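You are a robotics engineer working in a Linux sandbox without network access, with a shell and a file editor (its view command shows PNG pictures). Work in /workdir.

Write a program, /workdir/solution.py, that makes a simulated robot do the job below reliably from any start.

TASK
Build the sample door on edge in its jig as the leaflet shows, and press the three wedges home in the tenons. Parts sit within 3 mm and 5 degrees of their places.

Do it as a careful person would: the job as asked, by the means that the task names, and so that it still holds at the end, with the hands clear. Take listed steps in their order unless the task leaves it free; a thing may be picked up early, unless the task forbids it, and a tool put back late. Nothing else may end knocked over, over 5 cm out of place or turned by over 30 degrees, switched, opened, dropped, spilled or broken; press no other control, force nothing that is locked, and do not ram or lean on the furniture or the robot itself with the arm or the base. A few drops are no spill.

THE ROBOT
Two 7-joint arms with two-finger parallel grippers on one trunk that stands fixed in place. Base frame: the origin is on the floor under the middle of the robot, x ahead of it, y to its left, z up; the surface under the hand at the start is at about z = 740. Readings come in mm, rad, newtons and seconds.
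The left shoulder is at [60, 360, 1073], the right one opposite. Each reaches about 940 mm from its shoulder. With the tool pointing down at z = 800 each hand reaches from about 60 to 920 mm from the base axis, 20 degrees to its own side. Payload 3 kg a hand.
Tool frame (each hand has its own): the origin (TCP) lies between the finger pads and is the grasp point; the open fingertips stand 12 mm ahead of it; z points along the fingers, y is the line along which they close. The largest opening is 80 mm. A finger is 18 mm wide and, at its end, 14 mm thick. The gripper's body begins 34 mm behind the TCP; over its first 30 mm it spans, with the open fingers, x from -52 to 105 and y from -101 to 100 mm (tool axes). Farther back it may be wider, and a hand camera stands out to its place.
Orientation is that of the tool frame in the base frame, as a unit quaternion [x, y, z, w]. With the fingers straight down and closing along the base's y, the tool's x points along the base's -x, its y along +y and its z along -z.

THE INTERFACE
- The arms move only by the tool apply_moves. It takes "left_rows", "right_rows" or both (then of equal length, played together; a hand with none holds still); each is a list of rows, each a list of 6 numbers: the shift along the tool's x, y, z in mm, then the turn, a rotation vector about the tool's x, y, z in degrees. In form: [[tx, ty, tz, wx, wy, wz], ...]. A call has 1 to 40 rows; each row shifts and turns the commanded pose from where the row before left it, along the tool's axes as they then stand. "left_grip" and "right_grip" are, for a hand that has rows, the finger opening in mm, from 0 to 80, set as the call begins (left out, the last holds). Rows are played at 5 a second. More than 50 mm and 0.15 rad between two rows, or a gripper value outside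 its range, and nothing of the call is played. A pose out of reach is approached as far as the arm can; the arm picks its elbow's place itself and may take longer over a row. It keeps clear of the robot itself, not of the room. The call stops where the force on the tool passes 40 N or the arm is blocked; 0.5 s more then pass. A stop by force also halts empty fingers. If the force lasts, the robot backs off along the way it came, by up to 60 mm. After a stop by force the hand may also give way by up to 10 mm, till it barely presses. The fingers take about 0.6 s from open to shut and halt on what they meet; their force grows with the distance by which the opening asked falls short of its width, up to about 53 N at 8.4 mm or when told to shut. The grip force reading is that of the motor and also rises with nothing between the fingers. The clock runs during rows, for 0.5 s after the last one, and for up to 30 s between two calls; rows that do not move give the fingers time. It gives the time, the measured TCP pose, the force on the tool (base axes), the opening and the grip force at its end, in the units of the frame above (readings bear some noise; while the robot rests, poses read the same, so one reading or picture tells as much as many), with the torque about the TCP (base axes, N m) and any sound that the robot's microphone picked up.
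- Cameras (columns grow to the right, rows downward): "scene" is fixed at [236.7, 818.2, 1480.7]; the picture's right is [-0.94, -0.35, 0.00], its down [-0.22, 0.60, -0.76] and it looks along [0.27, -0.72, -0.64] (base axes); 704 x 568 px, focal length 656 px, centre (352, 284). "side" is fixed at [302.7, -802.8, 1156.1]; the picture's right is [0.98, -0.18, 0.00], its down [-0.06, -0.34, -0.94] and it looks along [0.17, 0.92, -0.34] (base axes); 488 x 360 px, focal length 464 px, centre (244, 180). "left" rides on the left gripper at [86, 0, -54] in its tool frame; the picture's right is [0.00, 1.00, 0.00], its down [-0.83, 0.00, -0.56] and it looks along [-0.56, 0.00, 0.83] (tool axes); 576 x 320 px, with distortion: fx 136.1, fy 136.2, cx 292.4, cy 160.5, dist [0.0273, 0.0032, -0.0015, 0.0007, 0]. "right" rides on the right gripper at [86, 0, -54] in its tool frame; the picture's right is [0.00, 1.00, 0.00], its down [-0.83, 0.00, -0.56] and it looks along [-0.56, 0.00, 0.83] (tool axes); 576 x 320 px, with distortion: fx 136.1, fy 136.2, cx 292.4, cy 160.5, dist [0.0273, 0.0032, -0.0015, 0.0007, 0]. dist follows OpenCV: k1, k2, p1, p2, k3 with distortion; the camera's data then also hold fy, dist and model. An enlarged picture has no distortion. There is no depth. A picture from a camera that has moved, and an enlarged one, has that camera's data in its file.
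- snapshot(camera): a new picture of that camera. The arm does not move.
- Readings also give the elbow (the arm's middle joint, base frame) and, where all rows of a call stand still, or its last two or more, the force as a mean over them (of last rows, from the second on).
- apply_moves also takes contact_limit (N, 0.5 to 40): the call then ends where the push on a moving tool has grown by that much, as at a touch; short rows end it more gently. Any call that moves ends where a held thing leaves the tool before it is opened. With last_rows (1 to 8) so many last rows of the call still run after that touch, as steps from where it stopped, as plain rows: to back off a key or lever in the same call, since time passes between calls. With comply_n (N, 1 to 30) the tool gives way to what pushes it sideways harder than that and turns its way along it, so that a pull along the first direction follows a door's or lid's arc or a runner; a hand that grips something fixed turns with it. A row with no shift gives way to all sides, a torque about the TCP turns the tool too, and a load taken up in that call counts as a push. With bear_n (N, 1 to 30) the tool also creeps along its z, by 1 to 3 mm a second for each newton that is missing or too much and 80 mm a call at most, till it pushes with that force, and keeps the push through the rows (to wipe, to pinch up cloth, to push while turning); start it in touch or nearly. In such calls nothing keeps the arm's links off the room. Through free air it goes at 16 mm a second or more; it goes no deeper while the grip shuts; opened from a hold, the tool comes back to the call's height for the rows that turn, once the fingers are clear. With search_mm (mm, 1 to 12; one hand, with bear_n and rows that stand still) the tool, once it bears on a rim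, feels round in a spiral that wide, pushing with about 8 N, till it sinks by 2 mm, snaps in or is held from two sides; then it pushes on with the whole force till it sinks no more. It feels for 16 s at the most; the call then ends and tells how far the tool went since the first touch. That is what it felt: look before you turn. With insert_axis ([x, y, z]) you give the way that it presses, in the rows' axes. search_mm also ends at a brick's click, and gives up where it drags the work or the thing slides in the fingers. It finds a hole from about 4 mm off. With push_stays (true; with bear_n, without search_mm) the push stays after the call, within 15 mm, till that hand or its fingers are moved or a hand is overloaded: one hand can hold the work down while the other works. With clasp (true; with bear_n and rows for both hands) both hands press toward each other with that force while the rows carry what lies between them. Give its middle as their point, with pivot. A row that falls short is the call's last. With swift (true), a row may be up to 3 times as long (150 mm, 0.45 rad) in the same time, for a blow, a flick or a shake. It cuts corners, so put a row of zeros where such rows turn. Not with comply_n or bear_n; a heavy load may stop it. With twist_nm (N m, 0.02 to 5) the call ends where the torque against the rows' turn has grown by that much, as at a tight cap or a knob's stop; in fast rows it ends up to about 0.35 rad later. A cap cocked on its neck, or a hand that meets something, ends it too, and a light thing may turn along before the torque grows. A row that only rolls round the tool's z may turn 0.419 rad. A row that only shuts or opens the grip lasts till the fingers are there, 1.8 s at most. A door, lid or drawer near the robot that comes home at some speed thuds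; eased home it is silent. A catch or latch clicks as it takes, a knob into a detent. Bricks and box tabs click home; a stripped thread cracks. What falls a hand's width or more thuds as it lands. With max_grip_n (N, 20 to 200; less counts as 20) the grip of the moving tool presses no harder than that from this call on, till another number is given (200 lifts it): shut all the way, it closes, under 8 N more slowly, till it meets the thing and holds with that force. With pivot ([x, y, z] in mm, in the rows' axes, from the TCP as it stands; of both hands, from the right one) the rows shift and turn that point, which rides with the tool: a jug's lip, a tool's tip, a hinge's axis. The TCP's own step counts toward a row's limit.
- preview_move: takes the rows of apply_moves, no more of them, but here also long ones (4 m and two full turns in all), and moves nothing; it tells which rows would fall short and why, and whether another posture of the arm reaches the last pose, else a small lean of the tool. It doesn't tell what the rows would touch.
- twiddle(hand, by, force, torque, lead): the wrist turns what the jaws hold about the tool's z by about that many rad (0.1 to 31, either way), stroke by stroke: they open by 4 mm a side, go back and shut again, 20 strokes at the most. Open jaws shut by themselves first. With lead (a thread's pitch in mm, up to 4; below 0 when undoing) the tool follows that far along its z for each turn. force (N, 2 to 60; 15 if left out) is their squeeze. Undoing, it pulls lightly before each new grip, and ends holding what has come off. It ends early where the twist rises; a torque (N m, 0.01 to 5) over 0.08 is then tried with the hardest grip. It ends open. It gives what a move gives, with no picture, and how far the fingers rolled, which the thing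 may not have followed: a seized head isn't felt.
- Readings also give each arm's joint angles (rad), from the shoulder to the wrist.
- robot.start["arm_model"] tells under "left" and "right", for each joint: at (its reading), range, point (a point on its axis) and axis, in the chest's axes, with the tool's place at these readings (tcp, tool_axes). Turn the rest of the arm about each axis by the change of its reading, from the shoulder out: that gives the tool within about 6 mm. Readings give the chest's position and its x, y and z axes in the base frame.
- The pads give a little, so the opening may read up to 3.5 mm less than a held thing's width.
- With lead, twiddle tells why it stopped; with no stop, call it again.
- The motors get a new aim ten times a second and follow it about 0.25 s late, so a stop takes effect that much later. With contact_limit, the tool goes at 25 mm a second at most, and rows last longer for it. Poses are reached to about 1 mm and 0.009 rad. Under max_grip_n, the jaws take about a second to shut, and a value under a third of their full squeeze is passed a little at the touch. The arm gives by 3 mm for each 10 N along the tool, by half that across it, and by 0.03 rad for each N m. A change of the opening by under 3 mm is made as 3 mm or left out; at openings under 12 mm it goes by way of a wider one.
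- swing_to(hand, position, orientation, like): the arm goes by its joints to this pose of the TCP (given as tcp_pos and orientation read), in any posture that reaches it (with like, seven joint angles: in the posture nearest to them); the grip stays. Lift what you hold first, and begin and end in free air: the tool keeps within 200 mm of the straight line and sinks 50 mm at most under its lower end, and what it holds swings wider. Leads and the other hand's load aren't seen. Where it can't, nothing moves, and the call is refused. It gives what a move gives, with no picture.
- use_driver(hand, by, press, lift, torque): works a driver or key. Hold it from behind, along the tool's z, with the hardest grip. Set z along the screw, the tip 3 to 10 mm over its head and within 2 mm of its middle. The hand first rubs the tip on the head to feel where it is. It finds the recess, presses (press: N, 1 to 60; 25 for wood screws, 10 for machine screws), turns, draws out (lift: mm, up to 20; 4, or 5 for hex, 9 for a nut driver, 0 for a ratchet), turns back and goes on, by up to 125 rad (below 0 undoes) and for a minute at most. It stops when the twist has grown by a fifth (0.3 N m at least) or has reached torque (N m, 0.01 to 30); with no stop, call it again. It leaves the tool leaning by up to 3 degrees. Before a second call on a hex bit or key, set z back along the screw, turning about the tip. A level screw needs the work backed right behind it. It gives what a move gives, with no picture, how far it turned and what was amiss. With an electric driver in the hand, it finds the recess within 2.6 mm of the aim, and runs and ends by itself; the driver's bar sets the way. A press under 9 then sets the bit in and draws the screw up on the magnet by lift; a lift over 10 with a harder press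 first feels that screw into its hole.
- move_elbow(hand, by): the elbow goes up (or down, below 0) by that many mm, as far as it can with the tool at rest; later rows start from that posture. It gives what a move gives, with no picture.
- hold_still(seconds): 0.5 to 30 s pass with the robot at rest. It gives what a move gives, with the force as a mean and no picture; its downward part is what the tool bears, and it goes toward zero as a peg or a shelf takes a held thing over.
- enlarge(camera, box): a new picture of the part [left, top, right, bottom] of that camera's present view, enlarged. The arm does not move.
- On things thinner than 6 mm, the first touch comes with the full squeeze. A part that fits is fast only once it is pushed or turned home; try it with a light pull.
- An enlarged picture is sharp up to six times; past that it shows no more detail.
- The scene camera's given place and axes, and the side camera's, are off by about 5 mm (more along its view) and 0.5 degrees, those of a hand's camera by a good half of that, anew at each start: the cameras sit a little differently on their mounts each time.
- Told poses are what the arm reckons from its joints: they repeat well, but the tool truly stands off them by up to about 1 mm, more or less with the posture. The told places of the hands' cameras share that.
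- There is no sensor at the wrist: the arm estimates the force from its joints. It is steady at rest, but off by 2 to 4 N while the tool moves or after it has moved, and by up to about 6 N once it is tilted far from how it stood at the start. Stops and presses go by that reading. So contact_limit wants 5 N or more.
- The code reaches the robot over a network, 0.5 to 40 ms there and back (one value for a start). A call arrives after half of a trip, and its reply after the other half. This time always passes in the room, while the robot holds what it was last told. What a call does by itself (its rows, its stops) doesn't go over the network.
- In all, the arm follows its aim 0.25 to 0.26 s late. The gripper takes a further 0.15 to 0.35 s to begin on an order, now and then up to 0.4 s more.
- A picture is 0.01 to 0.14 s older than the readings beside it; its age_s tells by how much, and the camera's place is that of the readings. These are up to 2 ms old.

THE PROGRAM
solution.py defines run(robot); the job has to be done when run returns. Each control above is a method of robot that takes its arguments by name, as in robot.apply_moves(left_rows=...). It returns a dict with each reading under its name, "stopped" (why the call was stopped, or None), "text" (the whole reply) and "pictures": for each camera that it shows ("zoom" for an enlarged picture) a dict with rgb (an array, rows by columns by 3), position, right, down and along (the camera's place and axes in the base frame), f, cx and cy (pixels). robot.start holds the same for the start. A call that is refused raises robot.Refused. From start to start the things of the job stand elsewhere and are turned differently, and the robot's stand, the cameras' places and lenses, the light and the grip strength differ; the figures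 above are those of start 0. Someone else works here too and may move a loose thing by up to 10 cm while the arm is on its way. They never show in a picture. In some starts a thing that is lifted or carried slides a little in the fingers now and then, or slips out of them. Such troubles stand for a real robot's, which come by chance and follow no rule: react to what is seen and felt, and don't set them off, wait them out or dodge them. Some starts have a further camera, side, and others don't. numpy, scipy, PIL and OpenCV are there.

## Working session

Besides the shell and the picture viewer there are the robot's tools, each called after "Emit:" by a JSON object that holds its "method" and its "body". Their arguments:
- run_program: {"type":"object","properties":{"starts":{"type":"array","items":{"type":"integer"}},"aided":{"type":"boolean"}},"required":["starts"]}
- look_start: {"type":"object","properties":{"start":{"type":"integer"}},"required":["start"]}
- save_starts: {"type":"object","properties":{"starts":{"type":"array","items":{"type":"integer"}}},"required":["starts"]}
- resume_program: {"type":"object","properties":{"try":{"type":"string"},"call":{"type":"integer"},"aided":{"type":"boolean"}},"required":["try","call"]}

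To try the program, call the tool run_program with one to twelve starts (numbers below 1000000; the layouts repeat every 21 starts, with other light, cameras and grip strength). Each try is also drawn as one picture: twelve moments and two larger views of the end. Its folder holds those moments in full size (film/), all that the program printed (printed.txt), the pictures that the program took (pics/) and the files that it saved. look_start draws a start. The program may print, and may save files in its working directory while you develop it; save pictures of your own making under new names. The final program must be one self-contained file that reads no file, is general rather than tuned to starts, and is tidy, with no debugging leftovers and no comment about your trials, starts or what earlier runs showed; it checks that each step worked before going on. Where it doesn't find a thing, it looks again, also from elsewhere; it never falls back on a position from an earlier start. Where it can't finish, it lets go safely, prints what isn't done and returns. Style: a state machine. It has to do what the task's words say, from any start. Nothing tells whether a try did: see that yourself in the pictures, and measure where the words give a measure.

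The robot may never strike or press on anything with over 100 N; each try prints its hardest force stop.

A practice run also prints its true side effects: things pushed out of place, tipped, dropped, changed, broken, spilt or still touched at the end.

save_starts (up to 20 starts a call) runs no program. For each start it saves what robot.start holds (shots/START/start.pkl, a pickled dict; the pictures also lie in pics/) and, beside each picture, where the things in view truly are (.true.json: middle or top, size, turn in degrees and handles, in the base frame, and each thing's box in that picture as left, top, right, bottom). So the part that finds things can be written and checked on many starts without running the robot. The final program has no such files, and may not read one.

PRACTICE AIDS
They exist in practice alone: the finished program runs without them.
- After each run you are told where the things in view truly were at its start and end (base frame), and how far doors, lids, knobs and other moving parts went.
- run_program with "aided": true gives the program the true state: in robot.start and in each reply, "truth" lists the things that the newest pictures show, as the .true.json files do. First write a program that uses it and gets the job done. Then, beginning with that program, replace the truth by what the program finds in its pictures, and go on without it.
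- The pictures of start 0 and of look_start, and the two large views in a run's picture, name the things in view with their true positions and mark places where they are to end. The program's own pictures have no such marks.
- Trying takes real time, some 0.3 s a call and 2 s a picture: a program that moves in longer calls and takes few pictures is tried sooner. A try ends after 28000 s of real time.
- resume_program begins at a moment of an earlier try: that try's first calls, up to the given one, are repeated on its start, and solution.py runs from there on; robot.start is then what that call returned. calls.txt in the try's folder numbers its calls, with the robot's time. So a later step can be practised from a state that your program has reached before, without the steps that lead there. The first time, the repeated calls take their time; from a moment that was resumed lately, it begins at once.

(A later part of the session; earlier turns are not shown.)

```bash
cd /workdir; ls -R runs/002_start3; cat runs/002_start3/printed.txt | cut -c1-600; cat runs/002_start3/calls.txt
```

```text
runs/002_start3:
calls.txt
film
film.png
pics
printed.txt
solution.py

runs/002_start3/film:
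00_0s.png
01_0s.png
02_0s.png
03_0s.png
04_0s.png
05_0s.png
06_2s.png
07_2s.png
08_2s.png
09_2s.png
10_2s.png
11_2s.png

runs/002_start3/pics:
000_left.json
000_left.png
000_right.json
000_right.png
000_scene.json
000_scene.png
000_side.json
000_side.png
002_zoom.json
002_zoom.png
003_zoom.json
003_zoom.png
004_zoom.json
004_zoom.png
005_zoom.json
005_zoom.png
006_zoom.json
006_zoom.png
time_s: 1.9
left_tcp_pos: [538.4, 452.3, 1121.5]
left_orientation: [0.0, 1.0, -0.001, 0.0]
left_ft_force: [-1.3, 0.1, -0.3]
left_wrist_torque: [-0.14, -0.09, 0.14]
left_gripper_width: 80.0
left_gripper_force: 0.0
left_joint angles: [-0.079, -0.216, -0.105, 2.178, -0.023, 1.178, -0.171]
left_elbow: [71.0, 369.9, 1399.1]
right_tcp_pos: [500.3, -446.8, 1172.0]
right_orientation: [0.0, 1.0, 0.001, 0.001]
right_ft_force: [-0.7, 1.7, 1.8]
right_wrist_torque: [-0.18, -0.09, -0.03]
right_gripper_width: 80.0
right_gripper_force: 0.0
right_joint angles: [-0.054, -0.354, -0.122, 2.183, -0.042, 1.309, -0.159]
right_elbow: [27.0, -368.2, 1397.9]
left joints allow a turn about the tool's z of: [3.491, -2.269]
right joints allow a turn about the tool's z of: [2.269, -3.665]
chest position: [-0.1, 0.2, 1073.1]
chest axes: [[1.0, 0.0, 0.0001], [0.0, 1.0, 0.0], [-0.0001, 0.0, 1.0]]
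[]
['Refused', '__class__', '__copy__', '__deepcopy__', '__delattr__', '__dict__', '__dir__', '__doc__', '__eq__', '__firstlineno__', '__format__', '__ge__', '__getattr__', '__getattribute__', '__getstate__', '__gt__', '__hash__', '__init__', '__init_subclass__', '__le__', '__lt__', '__module__', '__ne__', '__new__', '__reduce__', '__reduce_ex__', '__repr__', '__setattr__', '__sizeof__', '__static_attributes__', '__str__', '__subclasshook__', '__weakref__', '_answer', '_n', 'start']
[{'name': 'hinge stile', 'centre': [633.0, -26.0, 758.0], 'size': [320.0, 22.0, 36.0], 'yaw': 98.0, 'tilt': 0, 'foot_top_z': [740.0, 776.0]}, {'name': 'lock stile', 'centre': [497.0, -48.0, 758.0], 'size': [320.0, 22.0, 36.0], 'yaw': -100.0, 'tilt': 0, 'foot_top_z': [740.0, 776.0]}, {'name': 'end rail', 'centre': [804.0, 41.0, 758.0], 'size': [36.0, 22.0, 177.0], 'yaw': -163.0, 'tilt': 90, 'foot_top_z': [740.0, 776.0]}, {'name': 'lock rail', 'centre': [784.0, 378.0, 751.0], 'size': [36.0, 22.0, 177.0], 'yaw': 16.0, 'tilt': 90, 'foot_top_z': [740.0, 762.0]}, {'name': 'end rail', 'centre': [843.
1.77 times; it has an f, cx and cy of its own (568, 704, 3)
4.14 times; it has an f, cx and cy of its own (568, 704, 3)
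4.06 times; it has an f, cx and cy of its own (568, 704, 3)
3.79 times; it has an f, cx and cy of its own (568, 704, 3)
3.16 times; it has an f, cx and cy of its own (568, 704, 3)
1 1.9 s apply_moves
2 1.9 s enlarge
3 1.9 s enlarge
4 1.9 s enlarge
5 2.0 s enlarge
6 2.0 s enlarge
```

View /workdir/runs/002_start3/film.png

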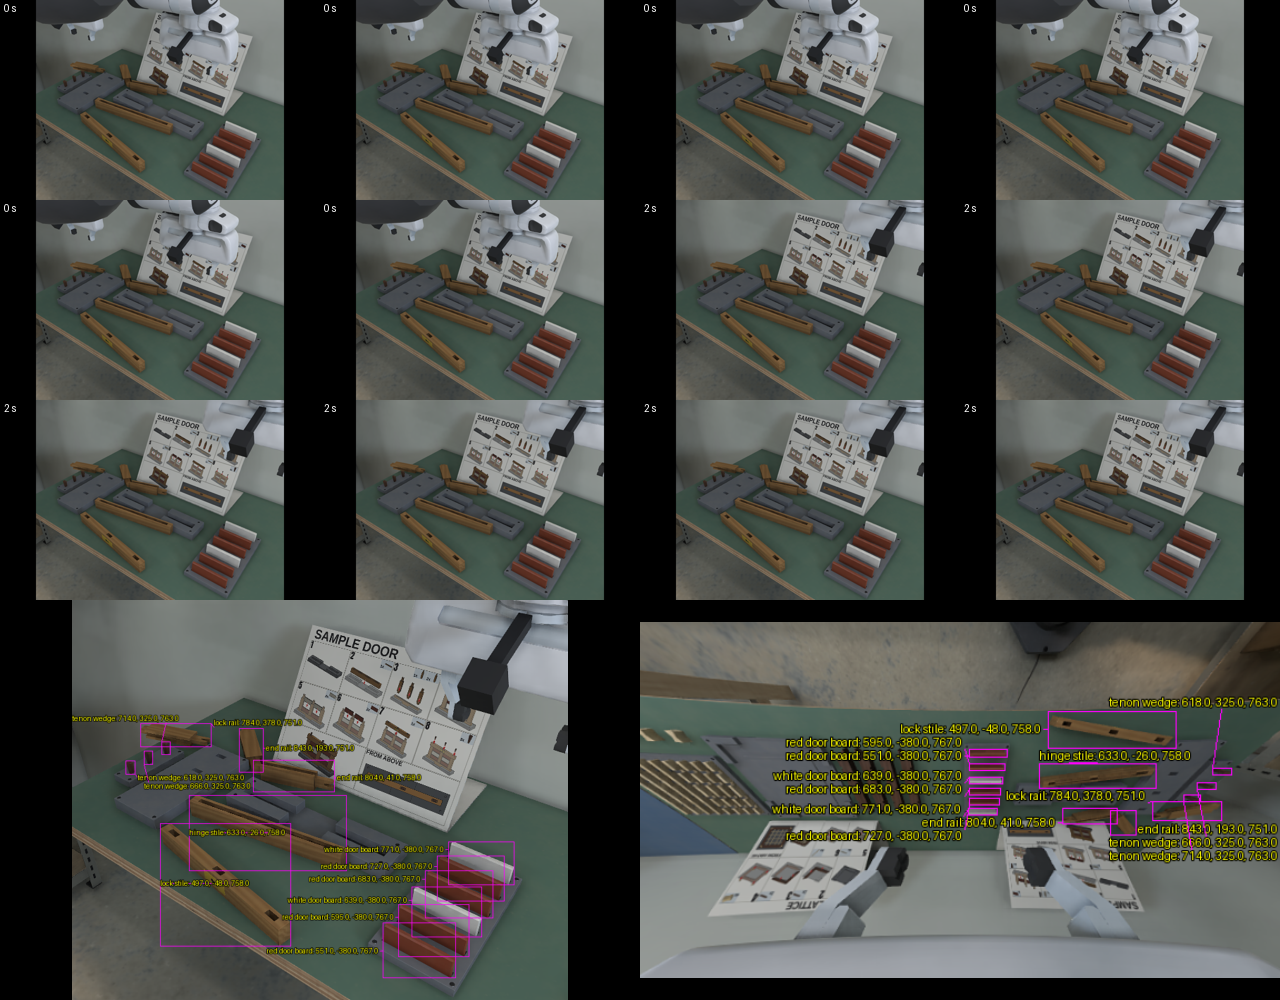

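```bash
cd /workdir; python3 -c "
from PIL import Image
im=Image.new('RGB',(704*2,568*2))
for i in range(4):
    a=Image.open(f'runs/002_start3/pics/00{i+3}_zoom.png')
    im.paste(a,((i%2)*704,(i//2)*568))
im.save(f'pics/m0.png')
"; cat runs/002_start3/pics/003_zoom.json
```

```text
{"position": [59.2, -560.5, 1401.1], "right": [0.5812, -0.8137, 0.0], "down": [-0.4808, -0.3435, -0.8068], "along": [0.6565, 0.4689, -0.5909], "f": 3231.3, "cx": 173.9, "cy": 1025.3, "age_s": 0.064}
```

View /workdir/pics/m0.png

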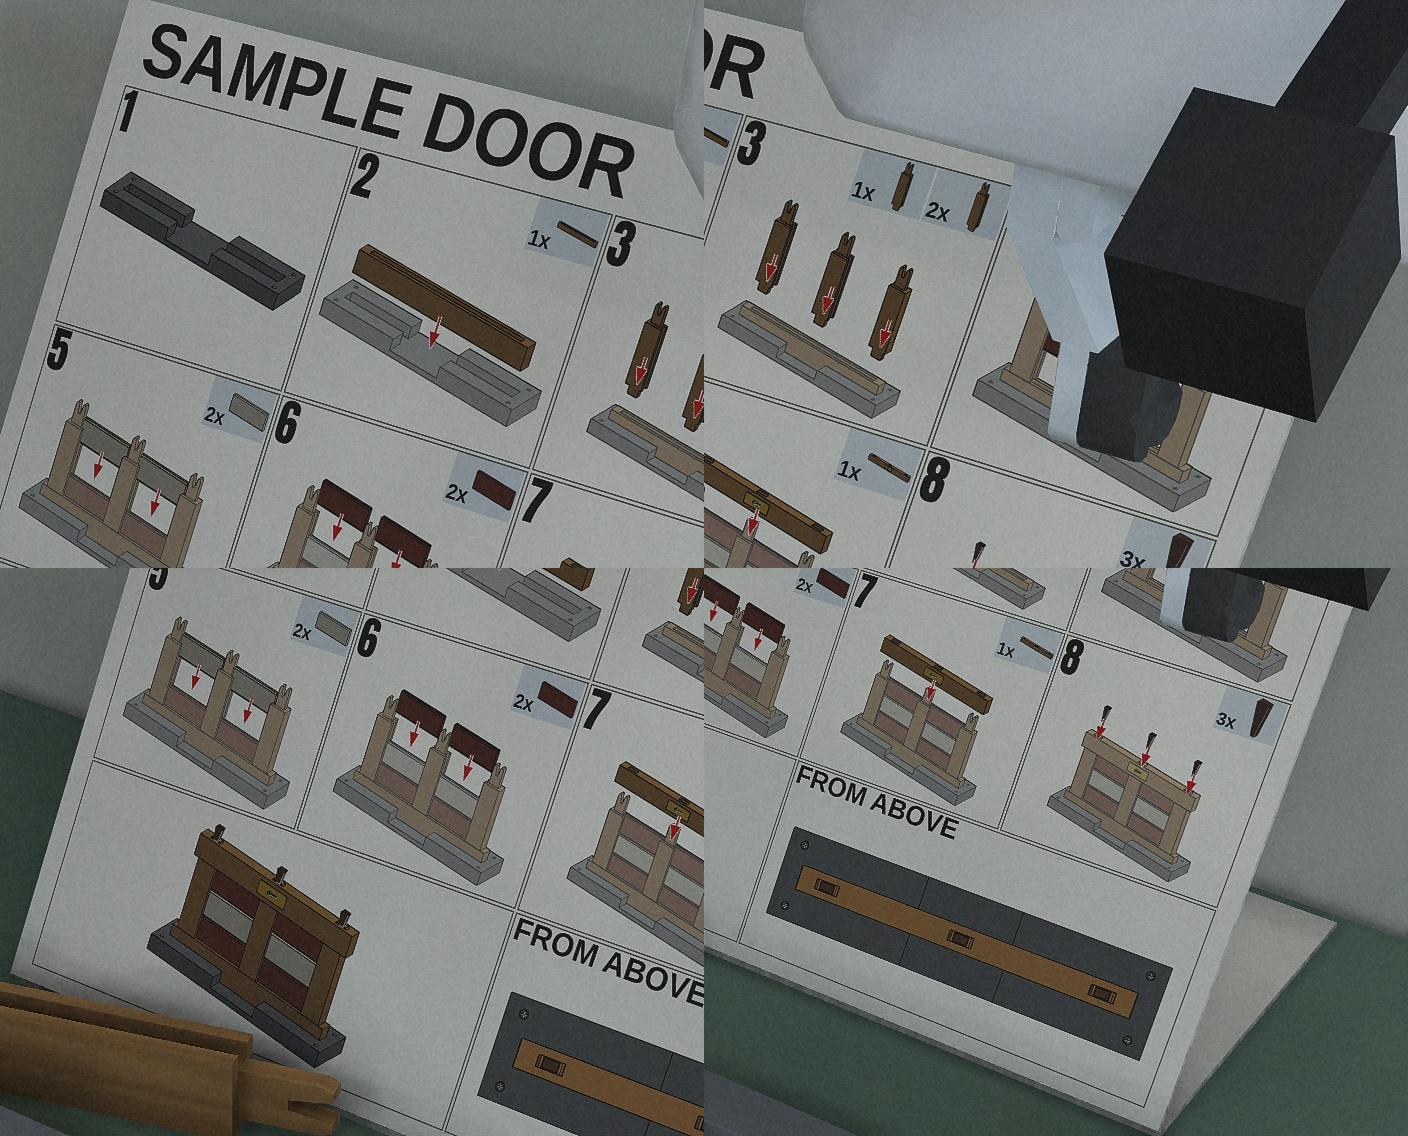

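```bash
mkdir -p /workdir/src /workdir/dev; cd /workdir
cat > dev/xlib.py <<'E'
import numpy as np, time
from scipy.spatial.transform import Rotation as Rot
def pose(R,p):
    T=np.eye(4);T[:3,:3]=R;T[:3,3]=p;return T
def rv(v): return Rot.from_rotvec(v).as_matrix()
DOWN=np.diag([-1.,1,-1])
class X:
    def __init__(s,robot):
        s.r=robot; s.last=robot.start
    def tcp(s,h): return pose(Rot.from_quat(s.last[h+'_orientation']).as_matrix(),s.last[h+'_tcp_pos'])
    def rows(s,A,B,step=30,ang=0.12):
        w=Rot.from_matrix(A[:3,:3].T@B[:3,:3]).as_rotvec(); d=B[:3,3]-A[:3,3]
        n=int(max(1,np.ceil(np.linalg.norm(d)/step),np.ceil(np.linalg.norm(w)/ang)))
        return [list((A[:3,:3]@rv(w*i/n)).T@d/n)+list(np.degrees(w/n)) for i in range(n)]
    def go(s,h,T,grip=None,step=30,**k):
        rows=s.rows(s.tcp(h),T,step)
        if grip is not None: k[h+'_grip']=grip
        for i in range(0,len(rows),40):
            s.last=s.r.apply_moves(**{h+'_rows':rows[i:i+40]},**k)
        M=s.tcp(h)
        print('go',h,np.round(T[:3,3],1),'err',np.round(M[:3,3]-T[:3,3],1),np.round(np.degrees(Rot.from_matrix(M[:3,:3]@T[:3,:3].T).as_rotvec()),2),s.last['stopped'],s.last[h+'_ft_force'],s.last[h+'_gripper_width'],s.last['time_s'])
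    def cam_pose(s,target,dist,yaw=0,pitch=0):
        # camera axis through target; pitch = angle of view from straight down
        R=rv([0,0,np.radians(yaw)])@rv([0,np.radians(34.1-pitch),0])@DOWN
        al=R@np.array([-.561,0,.828])
        return pose(R,np.array(target)-al*dist-R@np.array([86,0,-54]))
    def zoom(s,h,z,dx=0,dy=0):
        cx,cy=292+dx,160+dy
        t=time.time()
        r=s.r.enlarge(camera=h,box=[int(cx-288/z),int(cy-160/z),int(cx+288/z),int(cy+160/z)])
        print(r['text'][-200:],r['pictures']['zoom']['rgb'].shape,round(time.time()-t,2))
        return r['pictures']['zoom']
E
cat > solution.py <<'E'
import sys,os,time
print(os.getcwd(), os.cpu_count())
sys.path.insert(0,'/workdir/dev')
from xlib import *
def run(robot):
    x=X(robot)
    x.go('right',pose(DOWN,[450,-450,1100]))
    t=time.time()
    x.go('left',x.cam_pose([540,20,760],260,0,10)); print(time.time()-t); robot.snapshot(camera='left'); x.zoom('left',2.5)
    x.zoom('left',5,-55,0);x.zoom('left',5,55,0)
    x.go('left',x.cam_pose([429,-32,776],200,0,0)); x.zoom('left',2.3)
    x.zoom('left',6,-80,0);x.zoom('left',6,0,0);x.zoom('left',6,80,0)
    x.go('left',x.cam_pose([348,51,776],200,0,0)); 
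    x.zoom('left',6,-80,-12);x.zoom('left',6,0,0);x.zoom('left',6,80,12)
    x.go('left',x.cam_pose([409,184,762],200,-31,0)); x.zoom('left',4)
    x.go('left',x.cam_pose([516,290,764],200,0,0)); x.zoom('left',1.7); x.zoom('left',6)
    x.go('left',x.cam_pose([516,425,764],200,0,0)); x.zoom('left',3)
    x.go('left',x.cam_pose([468,425,764],200,0,45)); x.zoom('left',6)
    x.go('left',pose(DOWN,[450,450,1100]))
    x.go('right',x.cam_pose([511,-280,764],250,0,0)); x.zoom('right',1.8)
    x.go('right',x.cam_pose([401,-280,764],200,0,45)); x.zoom('right',4)
    x.go('right',x.cam_pose([445,-330,764],200,80,45)); x.zoom('right',5)
E
```

```text
(no output)
```

Emit:
{"method": "run_program", "body": {"starts": [0]}}

```text
start 0: the program ran to its end; ended at 26 s after 31 calls; force stops 0; side effects: none; picture: runs/003_start0/film.png
truly, at the start (base frame, mm): hinge stile middle [429.0, -32.0, 758.0], turned -94.0 degrees; lock stile middle [348.0, 51.0, 758.0], turned -81.0 degrees; end rail middle [729.0, 436.0, 751.0], turned 28.0 degrees; lock rail middle [409.0, 184.0, 751.0], turned 59.0 degrees; end rail middle [654.0, 45.0, 751.0], turned 16.0 degrees; red door board middle [401.0, -280.0, 767.0], turned -90.0 degrees; red door board middle [533.0, -280.0, 767.0], turned -90.0 degrees; white door board middle [489.0, -280.0, 767.0], turned -90.0 degrees; white door board middle [621.0, -280.0, 767.0], turned -90.0 degrees; red door board middle [445.0, -280.0, 767.0], turned -90.0 degrees; red door board middle [577.0, -280.0, 767.0], turned -90.0 degrees; tenon wedge middle [468.0, 425.0, 763.0], turned -90.0 degrees; tenon wedge middle [516.0, 425.0, 763.0], turned -90.0 degrees; tenon wedge middle [564.0, 425.0, 763.0], turned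 -90.0 degrees; mitred side middle [521.0, -533.0, 751.0], turned 0.0 degrees; leaflet middle [795.0, 9.0, 873.0], turned -91.0 degrees
truly, at the end (base frame, mm): hinge stile middle [429.0, -32.0, 758.0], turned -94.0 degrees; lock stile middle [348.0, 51.0, 758.0], turned -81.0 degrees; end rail middle [729.0, 436.0, 751.0], turned 28.0 degrees; lock rail middle [409.0, 184.0, 751.0], turned 59.0 degrees; end rail middle [654.0, 45.0, 751.0], turned 16.0 degrees; red door board middle [401.0, -280.0, 767.0], turned -90.0 degrees; red door board middle [533.0, -280.0, 767.0], turned -90.0 degrees; white door board middle [489.0, -280.0, 767.0], turned -90.0 degrees; white door board middle [621.0, -280.0, 767.0], turned -90.0 degrees; red door board middle [445.0, -280.0, 767.0], turned -90.0 degrees; red door board middle [577.0, -280.0, 767.0], turned -90.0 degrees; tenon wedge middle [468.0, 425.0, 763.0], turned -90.0 degrees; tenon wedge middle [516.0, 425.0, 763.0], turned -90.0 degrees; tenon wedge middle [564.0, 425.0, 763.0], turned -90.0 degrees; mitred side middle [521.0, -533.0, 751.0], turned 0.0 degrees; mitred side middle [521.0, -597.0, 751.0], turned -180.0 degrees
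/workdir/runs/003_start0 2
go right [ 450. -450. 1100.] err [-0.2 -0.1 -0.1] [0.11 0.   0.  ] None [2.2, -1.5, 1.1] 80.0 2.4
go left [551.2  20.  931.7] err [-0.  -0.4 -0.6] [ 0.11 -0.09 -0.02] None [-0.5, -1.2, 0.5] 80.0 4.8
1.2163071632385254
2.52 times; it has an f, cx and cy of its own (320, 576, 3) 0.34
5.01 times; it has an f, cx and cy of its own (320, 576, 3) 0.28
5.01 times; it has an f, cx and cy of its own (320, 576, 3) 0.27
go left [469.9 -32.  883.1] err [-0.7  0.4  1.2] [ 0.   -0.27  0.  ] None [-1.6, -0.8, -0.4] 80.0 6.2
2.32 times; it has an f, cx and cy of its own (320, 576, 3) 0.46
6.06 times; it has an f, cx and cy of its own (320, 576, 3) 0.3
6.02 times; it has an f, cx and cy of its own (320, 576, 3) 0.3
6.06 times; it has an f, cx and cy of its own (320, 576, 3) 0.27
go left [388.9  51.  883.1] err [ 0.   0.3 -0.3] [-0.33  0.2   0.1 ] None [-0.7, -1.2, 0.7] 80.0 7.6
6.07 times; it has an f, cx and cy of its own (320, 576, 3) 0.35
6.02 times; it has an f, cx and cy of its own (320, 576, 3) 0.32
6.06 times; it has an f, cx and cy of its own (320, 576, 3) 0.25
go left [444.  162.9 869.1] err [ 0.6 -0.2  0.6] [ 0.2   0.12 -0.1 ] None [-3.2, -2.0, -1.2] 80.0 9.3
4.01 times; it has an f, cx and cy of its own (320, 576, 3) 0.38
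go left [556.9 290.  871.1] err [ 0.5 -0.3  0.3] [ 0.21 -0.13  0.3 ] None [-1.7, -1.2, 0.6] 80.0 11.1
1.72 times; it has an f, cx and cy of its own (320, 576, 3) 0.46
6.02 times; it has an f, cx and cy of its own (320, 576, 3) 0.69
go left [556.9 425.  871.1] err [ 0.2  0.5 -0.3] [-0.21  0.09 -0.3 ] None [-3.4, -1.7, 1.0] 80.0 12.6
3.01 times; it has an f, cx and cy of its own (320, 576, 3) 0.51
go left [421.2 425.  868.6] err [-0.2  0.   0.5] [-0.01 -0.12  0.11] None [-0.9, -1.4, -0.2] 80.0 14.5
6.02 times; it has an f, cx and cy of its own (320, 576, 3) 0.4
go left [ 450.  450. 1100.] err [ 1.2 -0.2  0. ] [-0.11  0.23  0.11] None [-1.3, -2.4, -0.5] 80.0 16.8
go right [ 551.9 -280.   921.1] err [0.7 0.5 0.5] [-0.14 -0.02 -0.08] None [-2.2, -0.8, 1.9] 80.0 19.1
1.83 times; it has an f, cx and cy of its own (320, 576, 3) 0.5
go right [ 354.2 -280.   868.6] err [-1.1 -0.3 -0.3] [-0.02 -0.24  0.23] None [-0.5, -2.0, 0.9] 80.0 22.6
4.01 times; it has an f, cx and cy of its own (320, 576, 3) 0.48
go right [ 436.9 -376.1  868.6] err [ 0.3 -0.8 -0.9] [ 0.12  0.22 -0.09] None [-1.8, -0.9, 2.0] 80.0 25.5
5.01 times; it has an f, cx and cy of its own (320, 576, 3) 0.61
```

```bash
cd /workdir; cat > dev/mont.py <<'E'
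import sys
from PIL import Image, ImageDraw
import os
out=sys.argv[1]; nc=int(sys.argv[2]); fs=sys.argv[3:]
ims=[Image.open(f).convert('RGB') for f in fs]
w=max(i.size[0] for i in ims);h=max(i.size[1] for i in ims)
nr=(len(ims)+nc-1)//nc
m=Image.new('RGB',(w*nc,h*nr))
for k,(i,f) in enumerate(zip(ims,fs)):
    ImageDraw.Draw(i).text((3,3),os.path.basename(f),fill=(255,255,0))
    m.paste(i,((k%nc)*w,(k//nc)*h))
m.save(out)
E
ls runs/003_start0/pics/*.png | xargs -n1 basename | tr '\n' ' '; Z=(runs/003_start0/pics/*zoom.png); python3 dev/mont.py pics/m0.png 3 ${Z[@]:0:9};  python3 dev/mont.py pics/m1.png 3 ${Z[@]:9:9}
```

```text
000_left.png 000_right.png 000_scene.png 000_side.png 003_left.png 004_zoom.png 005_zoom.png 006_zoom.png 009_zoom.png 010_zoom.png 011_zoom.png 012_zoom.png 014_zoom.png 015_zoom.png 016_zoom.png 018_zoom.png 020_zoom.png 021_zoom.png 024_zoom.png 026_zoom.png 030_zoom.png 032_zoom.png 035_zoom.png 
```

View /workdir/pics/m0.png

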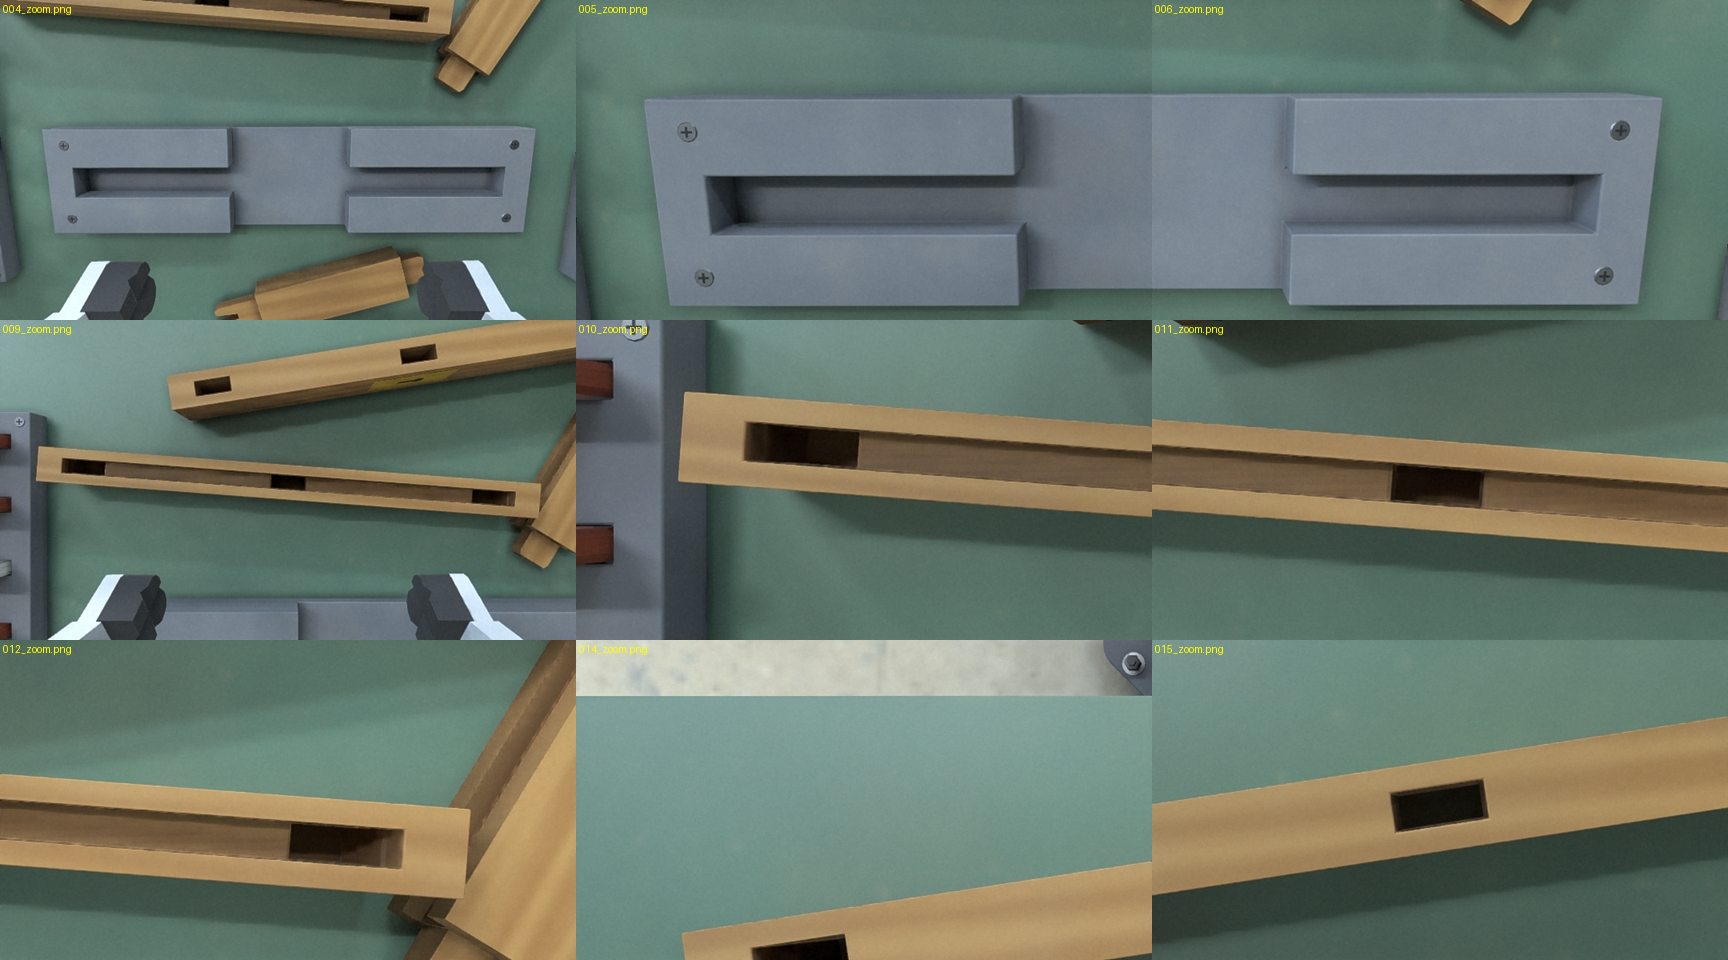

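View /workdir/pics/m1.png

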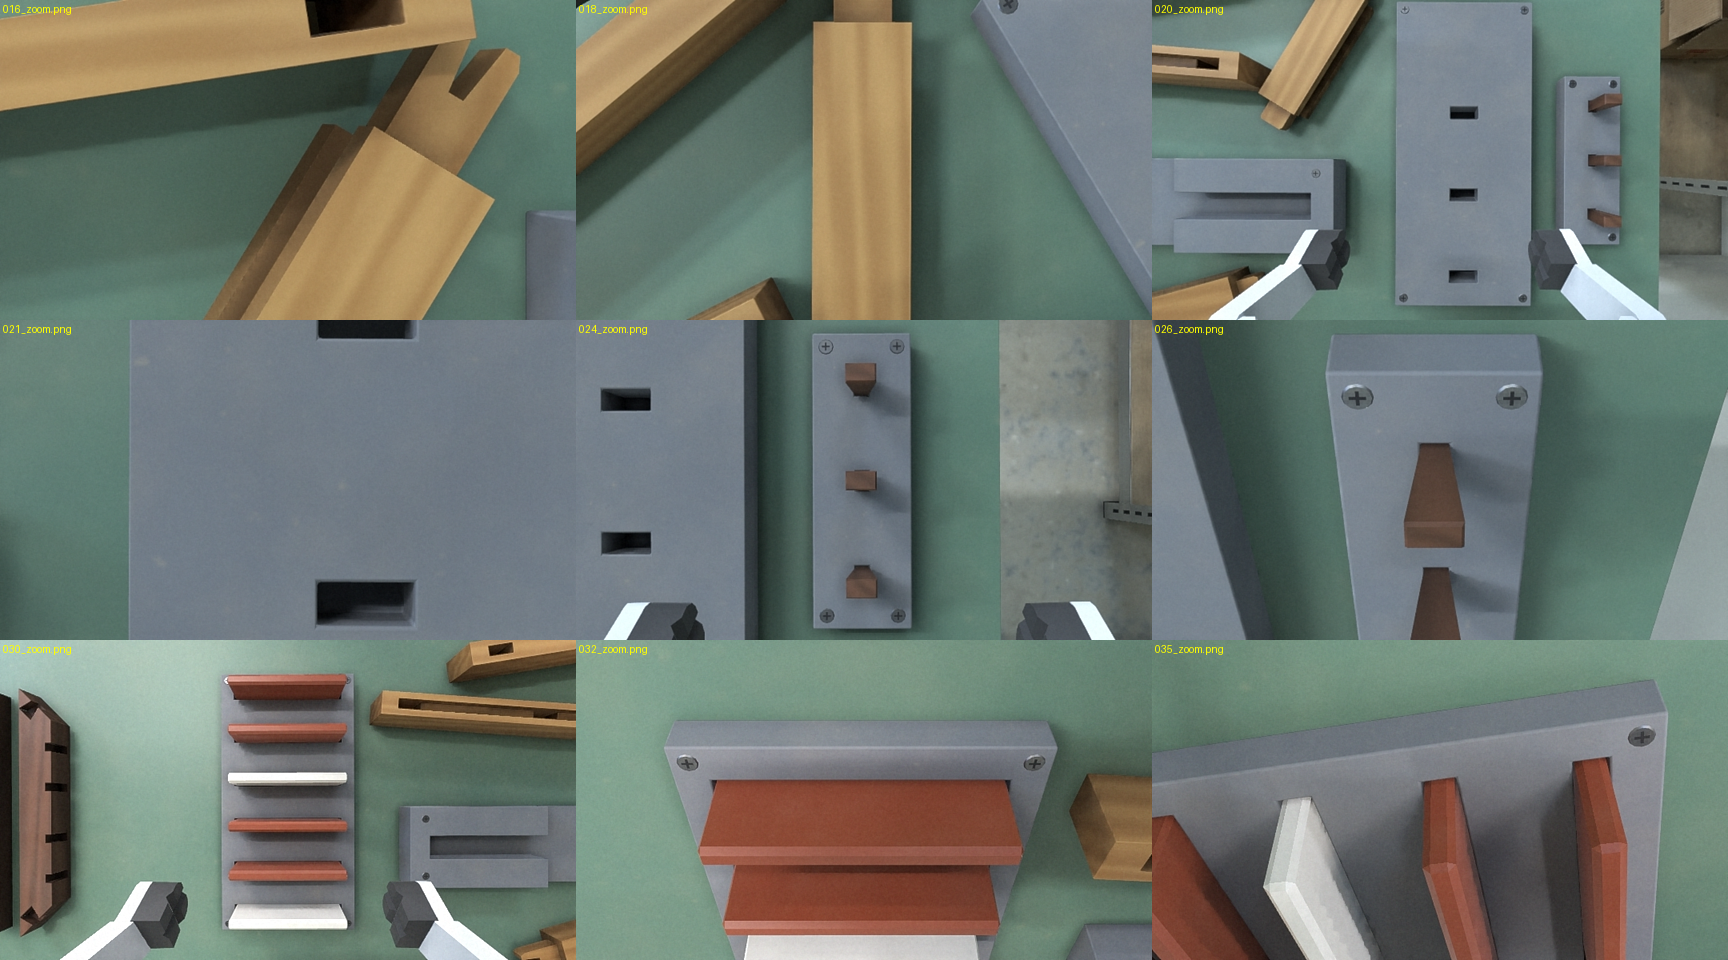

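```bash
cd /workdir; cat > solution.py <<'E'
import sys,os,time
sys.path.insert(0,'/workdir/dev')
from xlib import *
def run(robot):
    x=X(robot)
    def look(h,eye,tgt,up):
        al=np.array(tgt,float)-eye; al/=np.linalg.norm(al)
        r=np.cross(al,up); r/=np.linalg.norm(r); d=np.cross(al,r)
        C=np.array([r,d,al]).T
        M=np.array([[0,1,0],[-.828,0,-.561],[-.561,0,.828]]).T
        R=Rot.from_matrix(C@M.T).as_matrix()
        return pose(R,np.array(eye)-R@[86,0,-54])
    x.go('right',pose(DOWN,[480,-200,900]))
    T=look('left',[480,200,940],[480,-200,940],[0,0,-1])
    print(T)
    t=time.time()
    p=robot.preview_move(left_rows=x.rows(x.tcp('left'),T,2000,3)); print(p,time.time()-t)
    T=look('left',[480,200,940],[480,-200,940],[1,0,0])
    p=robot.preview_move(left_rows=x.rows(x.tcp('left'),T,2000,3)); print(p['text'],time.time()-t)
    T=look('left',[480,200,940],[480,-200,940],[0,0,1])
    r=robot.swing_to(hand='left',position=list(T[:3,3]),orientation=list(Rot.from_matrix(T[:3,:3]).as_quat())); print(r['text']); x.last=r
    x.zoom('left',2); x.zoom('left',5)
    x.go('right',pose(rv([0,0,np.pi/2])@DOWN,[480,-200,900]))
    x.zoom('left',2); x.zoom('left',4)
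    x.go('right',x.tcp('right'),grip=9); x.last=robot.hold_still(seconds=1); print(x.last['text'])
    x.zoom('left',6,0,8)
    x.zoom('right',3,0,60)
    x.go('right',pose(DOWN,[480,-200,900]),grip=80)
    x.go('right',pose(DOWN,[480,-200,900]),grip=80)
    def show(tag):
        p=robot.enlarge(camera='right',box=[240,130,336,184])['pictures']['zoom']
        print(tag,x.last['right_tcp_pos'],x.last['right_orientation'],p['position'],p['right'],p['along'][0],x.last['right_ft_force'],x.last['time_s'])
    show('0')
    for row in [[0,0,0,0,0,0]]*2+[[0,.3,0,0,0,0]]*3+[[0,-.3,0,0,0,0]]*3+[[1,0,0,0,0,0],[-1,0,0,0,0,0],[0,0,.5,0,0,0],[0,0,-.5,0,0,0],[0,0,0,0,0,.2],[0,0,0,0,0,.2],[0,0,0,0,0,-.2],[0,0,0,0,0,-.2],[0,0,0,0,.2,0],[0,0,0,0,-.2,0],[0,0,0,.2,0,0],[0,0,0,-.2,0,0],[0,30,0,0,0,0],[0,0,0,0,0,0],[0,-30,0,0,0,0],[0,0,0,0,0,0]]:
        x.last=robot.apply_moves(right_rows=[row]); show(row)
E
```

```text
(no output)
```

Emit:
{"method": "run_program", "body": {"starts": [0]}}

```text
start 0: the program crashed; ended at 2 s after 4 calls; force stops 0; side effects: none; picture: runs/004_start0/film.png
truly, at the start (base frame, mm): hinge stile middle [429.0, -32.0, 758.0], turned -94.0 degrees; lock stile middle [348.0, 51.0, 758.0], turned -81.0 degrees; end rail middle [729.0, 436.0, 751.0], turned 28.0 degrees; lock rail middle [409.0, 184.0, 751.0], turned 59.0 degrees; end rail middle [654.0, 45.0, 751.0], turned 16.0 degrees; red door board middle [401.0, -280.0, 767.0], turned -90.0 degrees; red door board middle [533.0, -280.0, 767.0], turned -90.0 degrees; white door board middle [489.0, -280.0, 767.0], turned -90.0 degrees; white door board middle [621.0, -280.0, 767.0], turned -90.0 degrees; red door board middle [445.0, -280.0, 767.0], turned -90.0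 degrees; red door board middle [577.0, -280.0, 767.0], turned -90.0 degrees; tenon wedge middle [468.0, 425.0, 763.0], turned -90.0 degrees; tenon wedge middle [516.0, 425.0, 763.0], turned -90.0 degrees; tenon wedge middle [564.0, 425.0, 763.0], turned -90.0 degrees; mitred side middle [521.0, -533.0, 751.0], turned 0.0 degrees; leaflet middle [795.0, 9.0, 873.0], turned -91.0 degrees
truly, at the end (base frame, mm): hinge stile middle [429.0, -32.0, 758.0], turned -94.0 degrees; lock stile middle [348.0, 51.0, 758.0], turned -81.0 degrees; end rail middle [729.0, 436.0, 751.0], turned 28.0 degrees; lock rail middle [409.0, 184.0, 751.0], turned 59.0 degrees; end rail middle [654.0, 45.0, 751.0], turned 16.0 degrees; red door board middle [401.0, -280.0, 767.0], turned -90.0 degrees; red door board middle [533.0, -280.0, 767.0], turned -90.0 degrees; white door board middle [489.0, -280.0, 767.0], turned -90.0 degrees; white door board middle [621.0, -280.0, 767.0], turned -90.0 degrees; red door board middle [445.0, -280.0, 767.0], turned -90.0 degrees; red door board middle [577.0, -280.0, 767.0], turned -90.0 degrees; tenon wedge middle [468.0, 425.0, 763.0], turned -90.0 degrees; tenon wedge middle [516.0, 425.0, 763.0], turned -90.0 degrees; tenon wedge middle [564.0, 425.0, 763.0], turned -90.0 degrees; mitred side middle [521.0, -533.0, 751.0], turned 0.0 degrees; leaflet middle [795.0, 9.0, 873.0], turned -91.0 degrees
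go right [ 480. -200.  900.] err [-0.2  0.3 -0.4] [ 0.   -0.11  0.  ] None [0.4, -1.9, 3.8] 80.0 1.8
[[ 6.93889390e-17  1.00000000e+00  1.11022302e-16  4.80000000e+02]
 [ 5.60914467e-01  6.93889390e-17 -8.27873759e-01  1.07056173e+02]
 [-8.27873759e-01  1.11022302e-16 -5.60914467e-01  9.80907762e+02]
 [ 0.00000000e+00  0.00000000e+00  0.00000000e+00  1.00000000e+00]]
{'stopped': None, 'text': 'every row is in reach', 'every row is in reach': '', 'pictures': {}} 0.07619714736938477
left hand would fall short: row 1 (row 1: joint 5 at its end (1 is at the shoulder); short by 75.0 mm and 0.855 rad; another posture of the arm reaches the last pose) 0.31517648696899414
Traceback (most recent call last):
  File "solution.py", line 21, in run
    r=robot.swing_to(hand='left',position=list(T[:3,3]),orientation=list(Rot.from_matrix(T[:3,:3]).as_quat())); print(r['text']); x.last=r
Refused: it found no way there; nothing moved
```

```bash
cd /workdir; D=$(ls -d runs/*|tail -1); cut -c1-900 $D/printed.txt | grep -v 'times;'; Z=($D/pics/*zoom.png); python3 dev/mont.py pics/m0.png 3 ${Z[@]:0:6}
```

```text
go right [ 480. -200.  900.] err [-0.2  0.3 -0.4] [ 0.   -0.11  0.  ] None [0.4, -1.9, 3.8] 80.0 1.8
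[[ 6.93889390e-17  1.00000000e+00  1.11022302e-16  4.80000000e+02]
 [ 5.60914467e-01  6.93889390e-17 -8.27873759e-01  1.07056173e+02]
 [-8.27873759e-01  1.11022302e-16 -5.60914467e-01  9.80907762e+02]
 [ 0.00000000e+00  0.00000000e+00  0.00000000e+00  1.00000000e+00]]
{'stopped': None, 'text': 'every row is in reach', 'every row is in reach': '', 'pictures': {}} 0.07619714736938477
left hand would fall short: row 1 (row 1: joint 5 at its end (1 is at the shoulder); short by 75.0 mm and 0.855 rad; another posture of the arm reaches the last pose) 0.31517648696899414
Traceback (most recent call last):
  File "solution.py", line 21, in run
    r=robot.swing_to(hand='left',position=list(T[:3,3]),orientation=list(Rot.from_matrix(T[:3,:3]).as_quat())); print(r['text']); x.last=r
Refused: it found no way there; nothing movedTraceback (most recent call last):
  File "/workdir/dev/mont.py", line 5, in <module>
    ims=[Image.open(f).convert('RGB') for f in fs]
         ~~~~~~~~~~^^^
    fp = builtins.open(filename, "rb")
FileNotFoundError: [Errno 2] No such file or directory: 'runs/004_start0/pics/*zoom.png'
```

View /workdir/pics/m0.png

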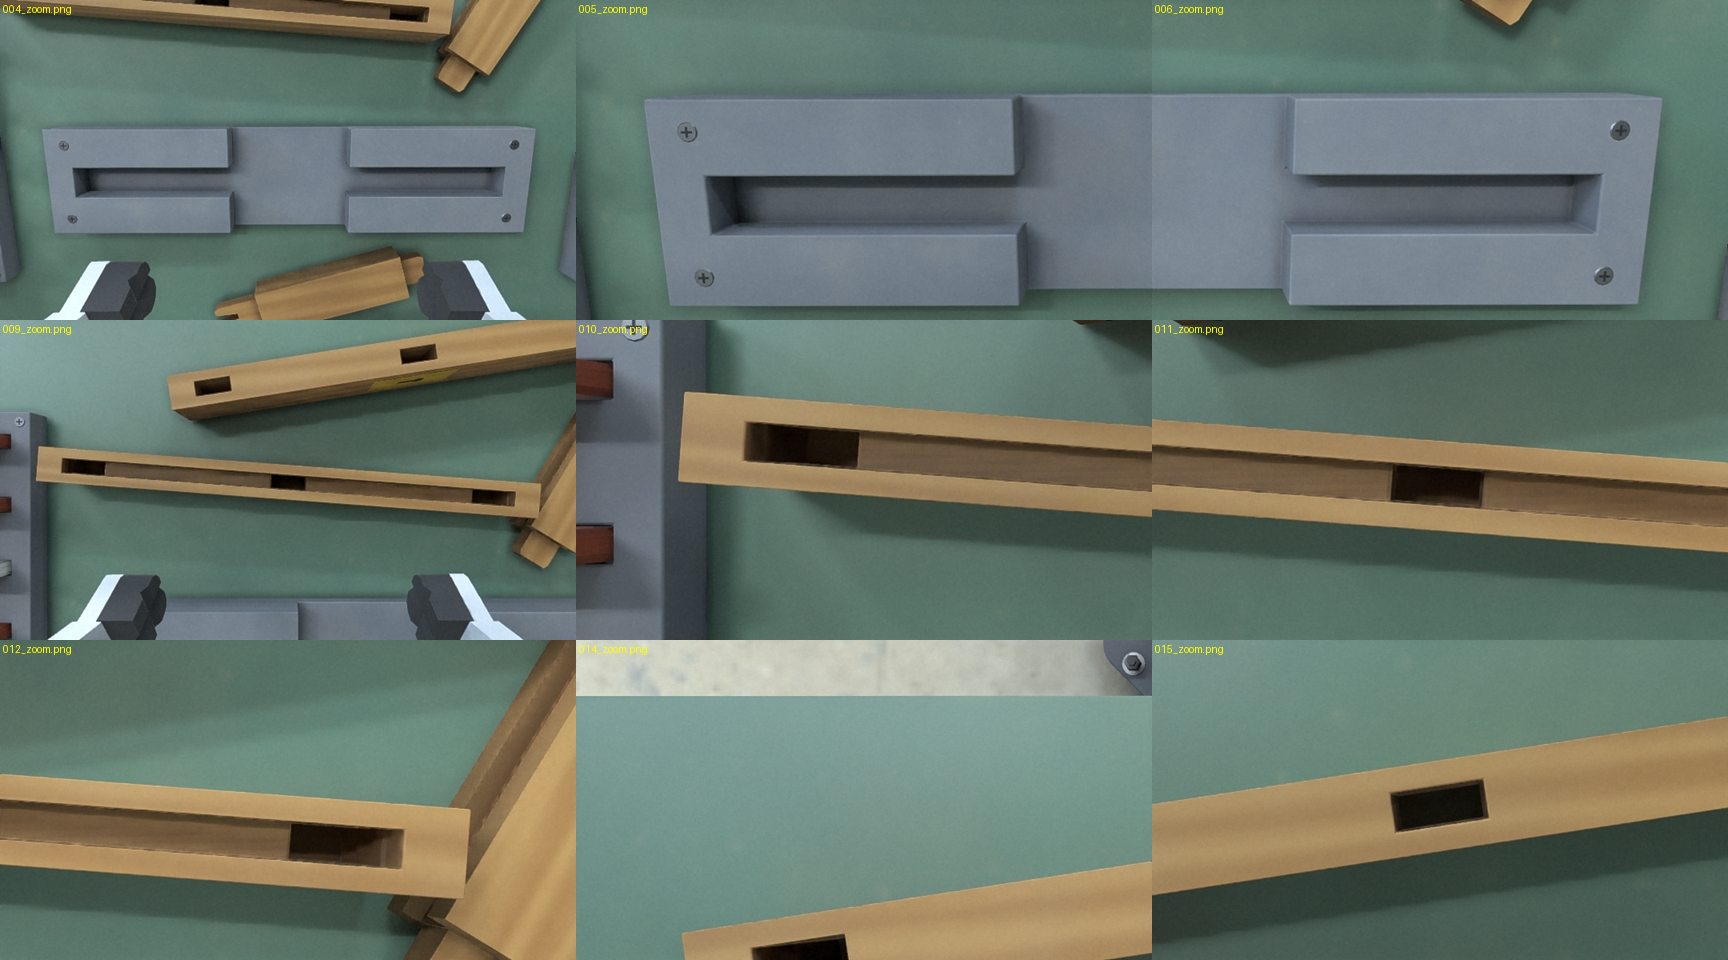

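```bash
cd /workdir; python3 - <<'E'
s=open('solution.py').read()
a=s.index("    print(T)"); b=s.index("    x.zoom('left',2); x.zoom('left',5)")
s=s[:a]+"    x.go('left',T)\n"+s[b:]
open('solution.py','w').write(s)
E
rm pics/m0.png
```

```text
(no output)
```

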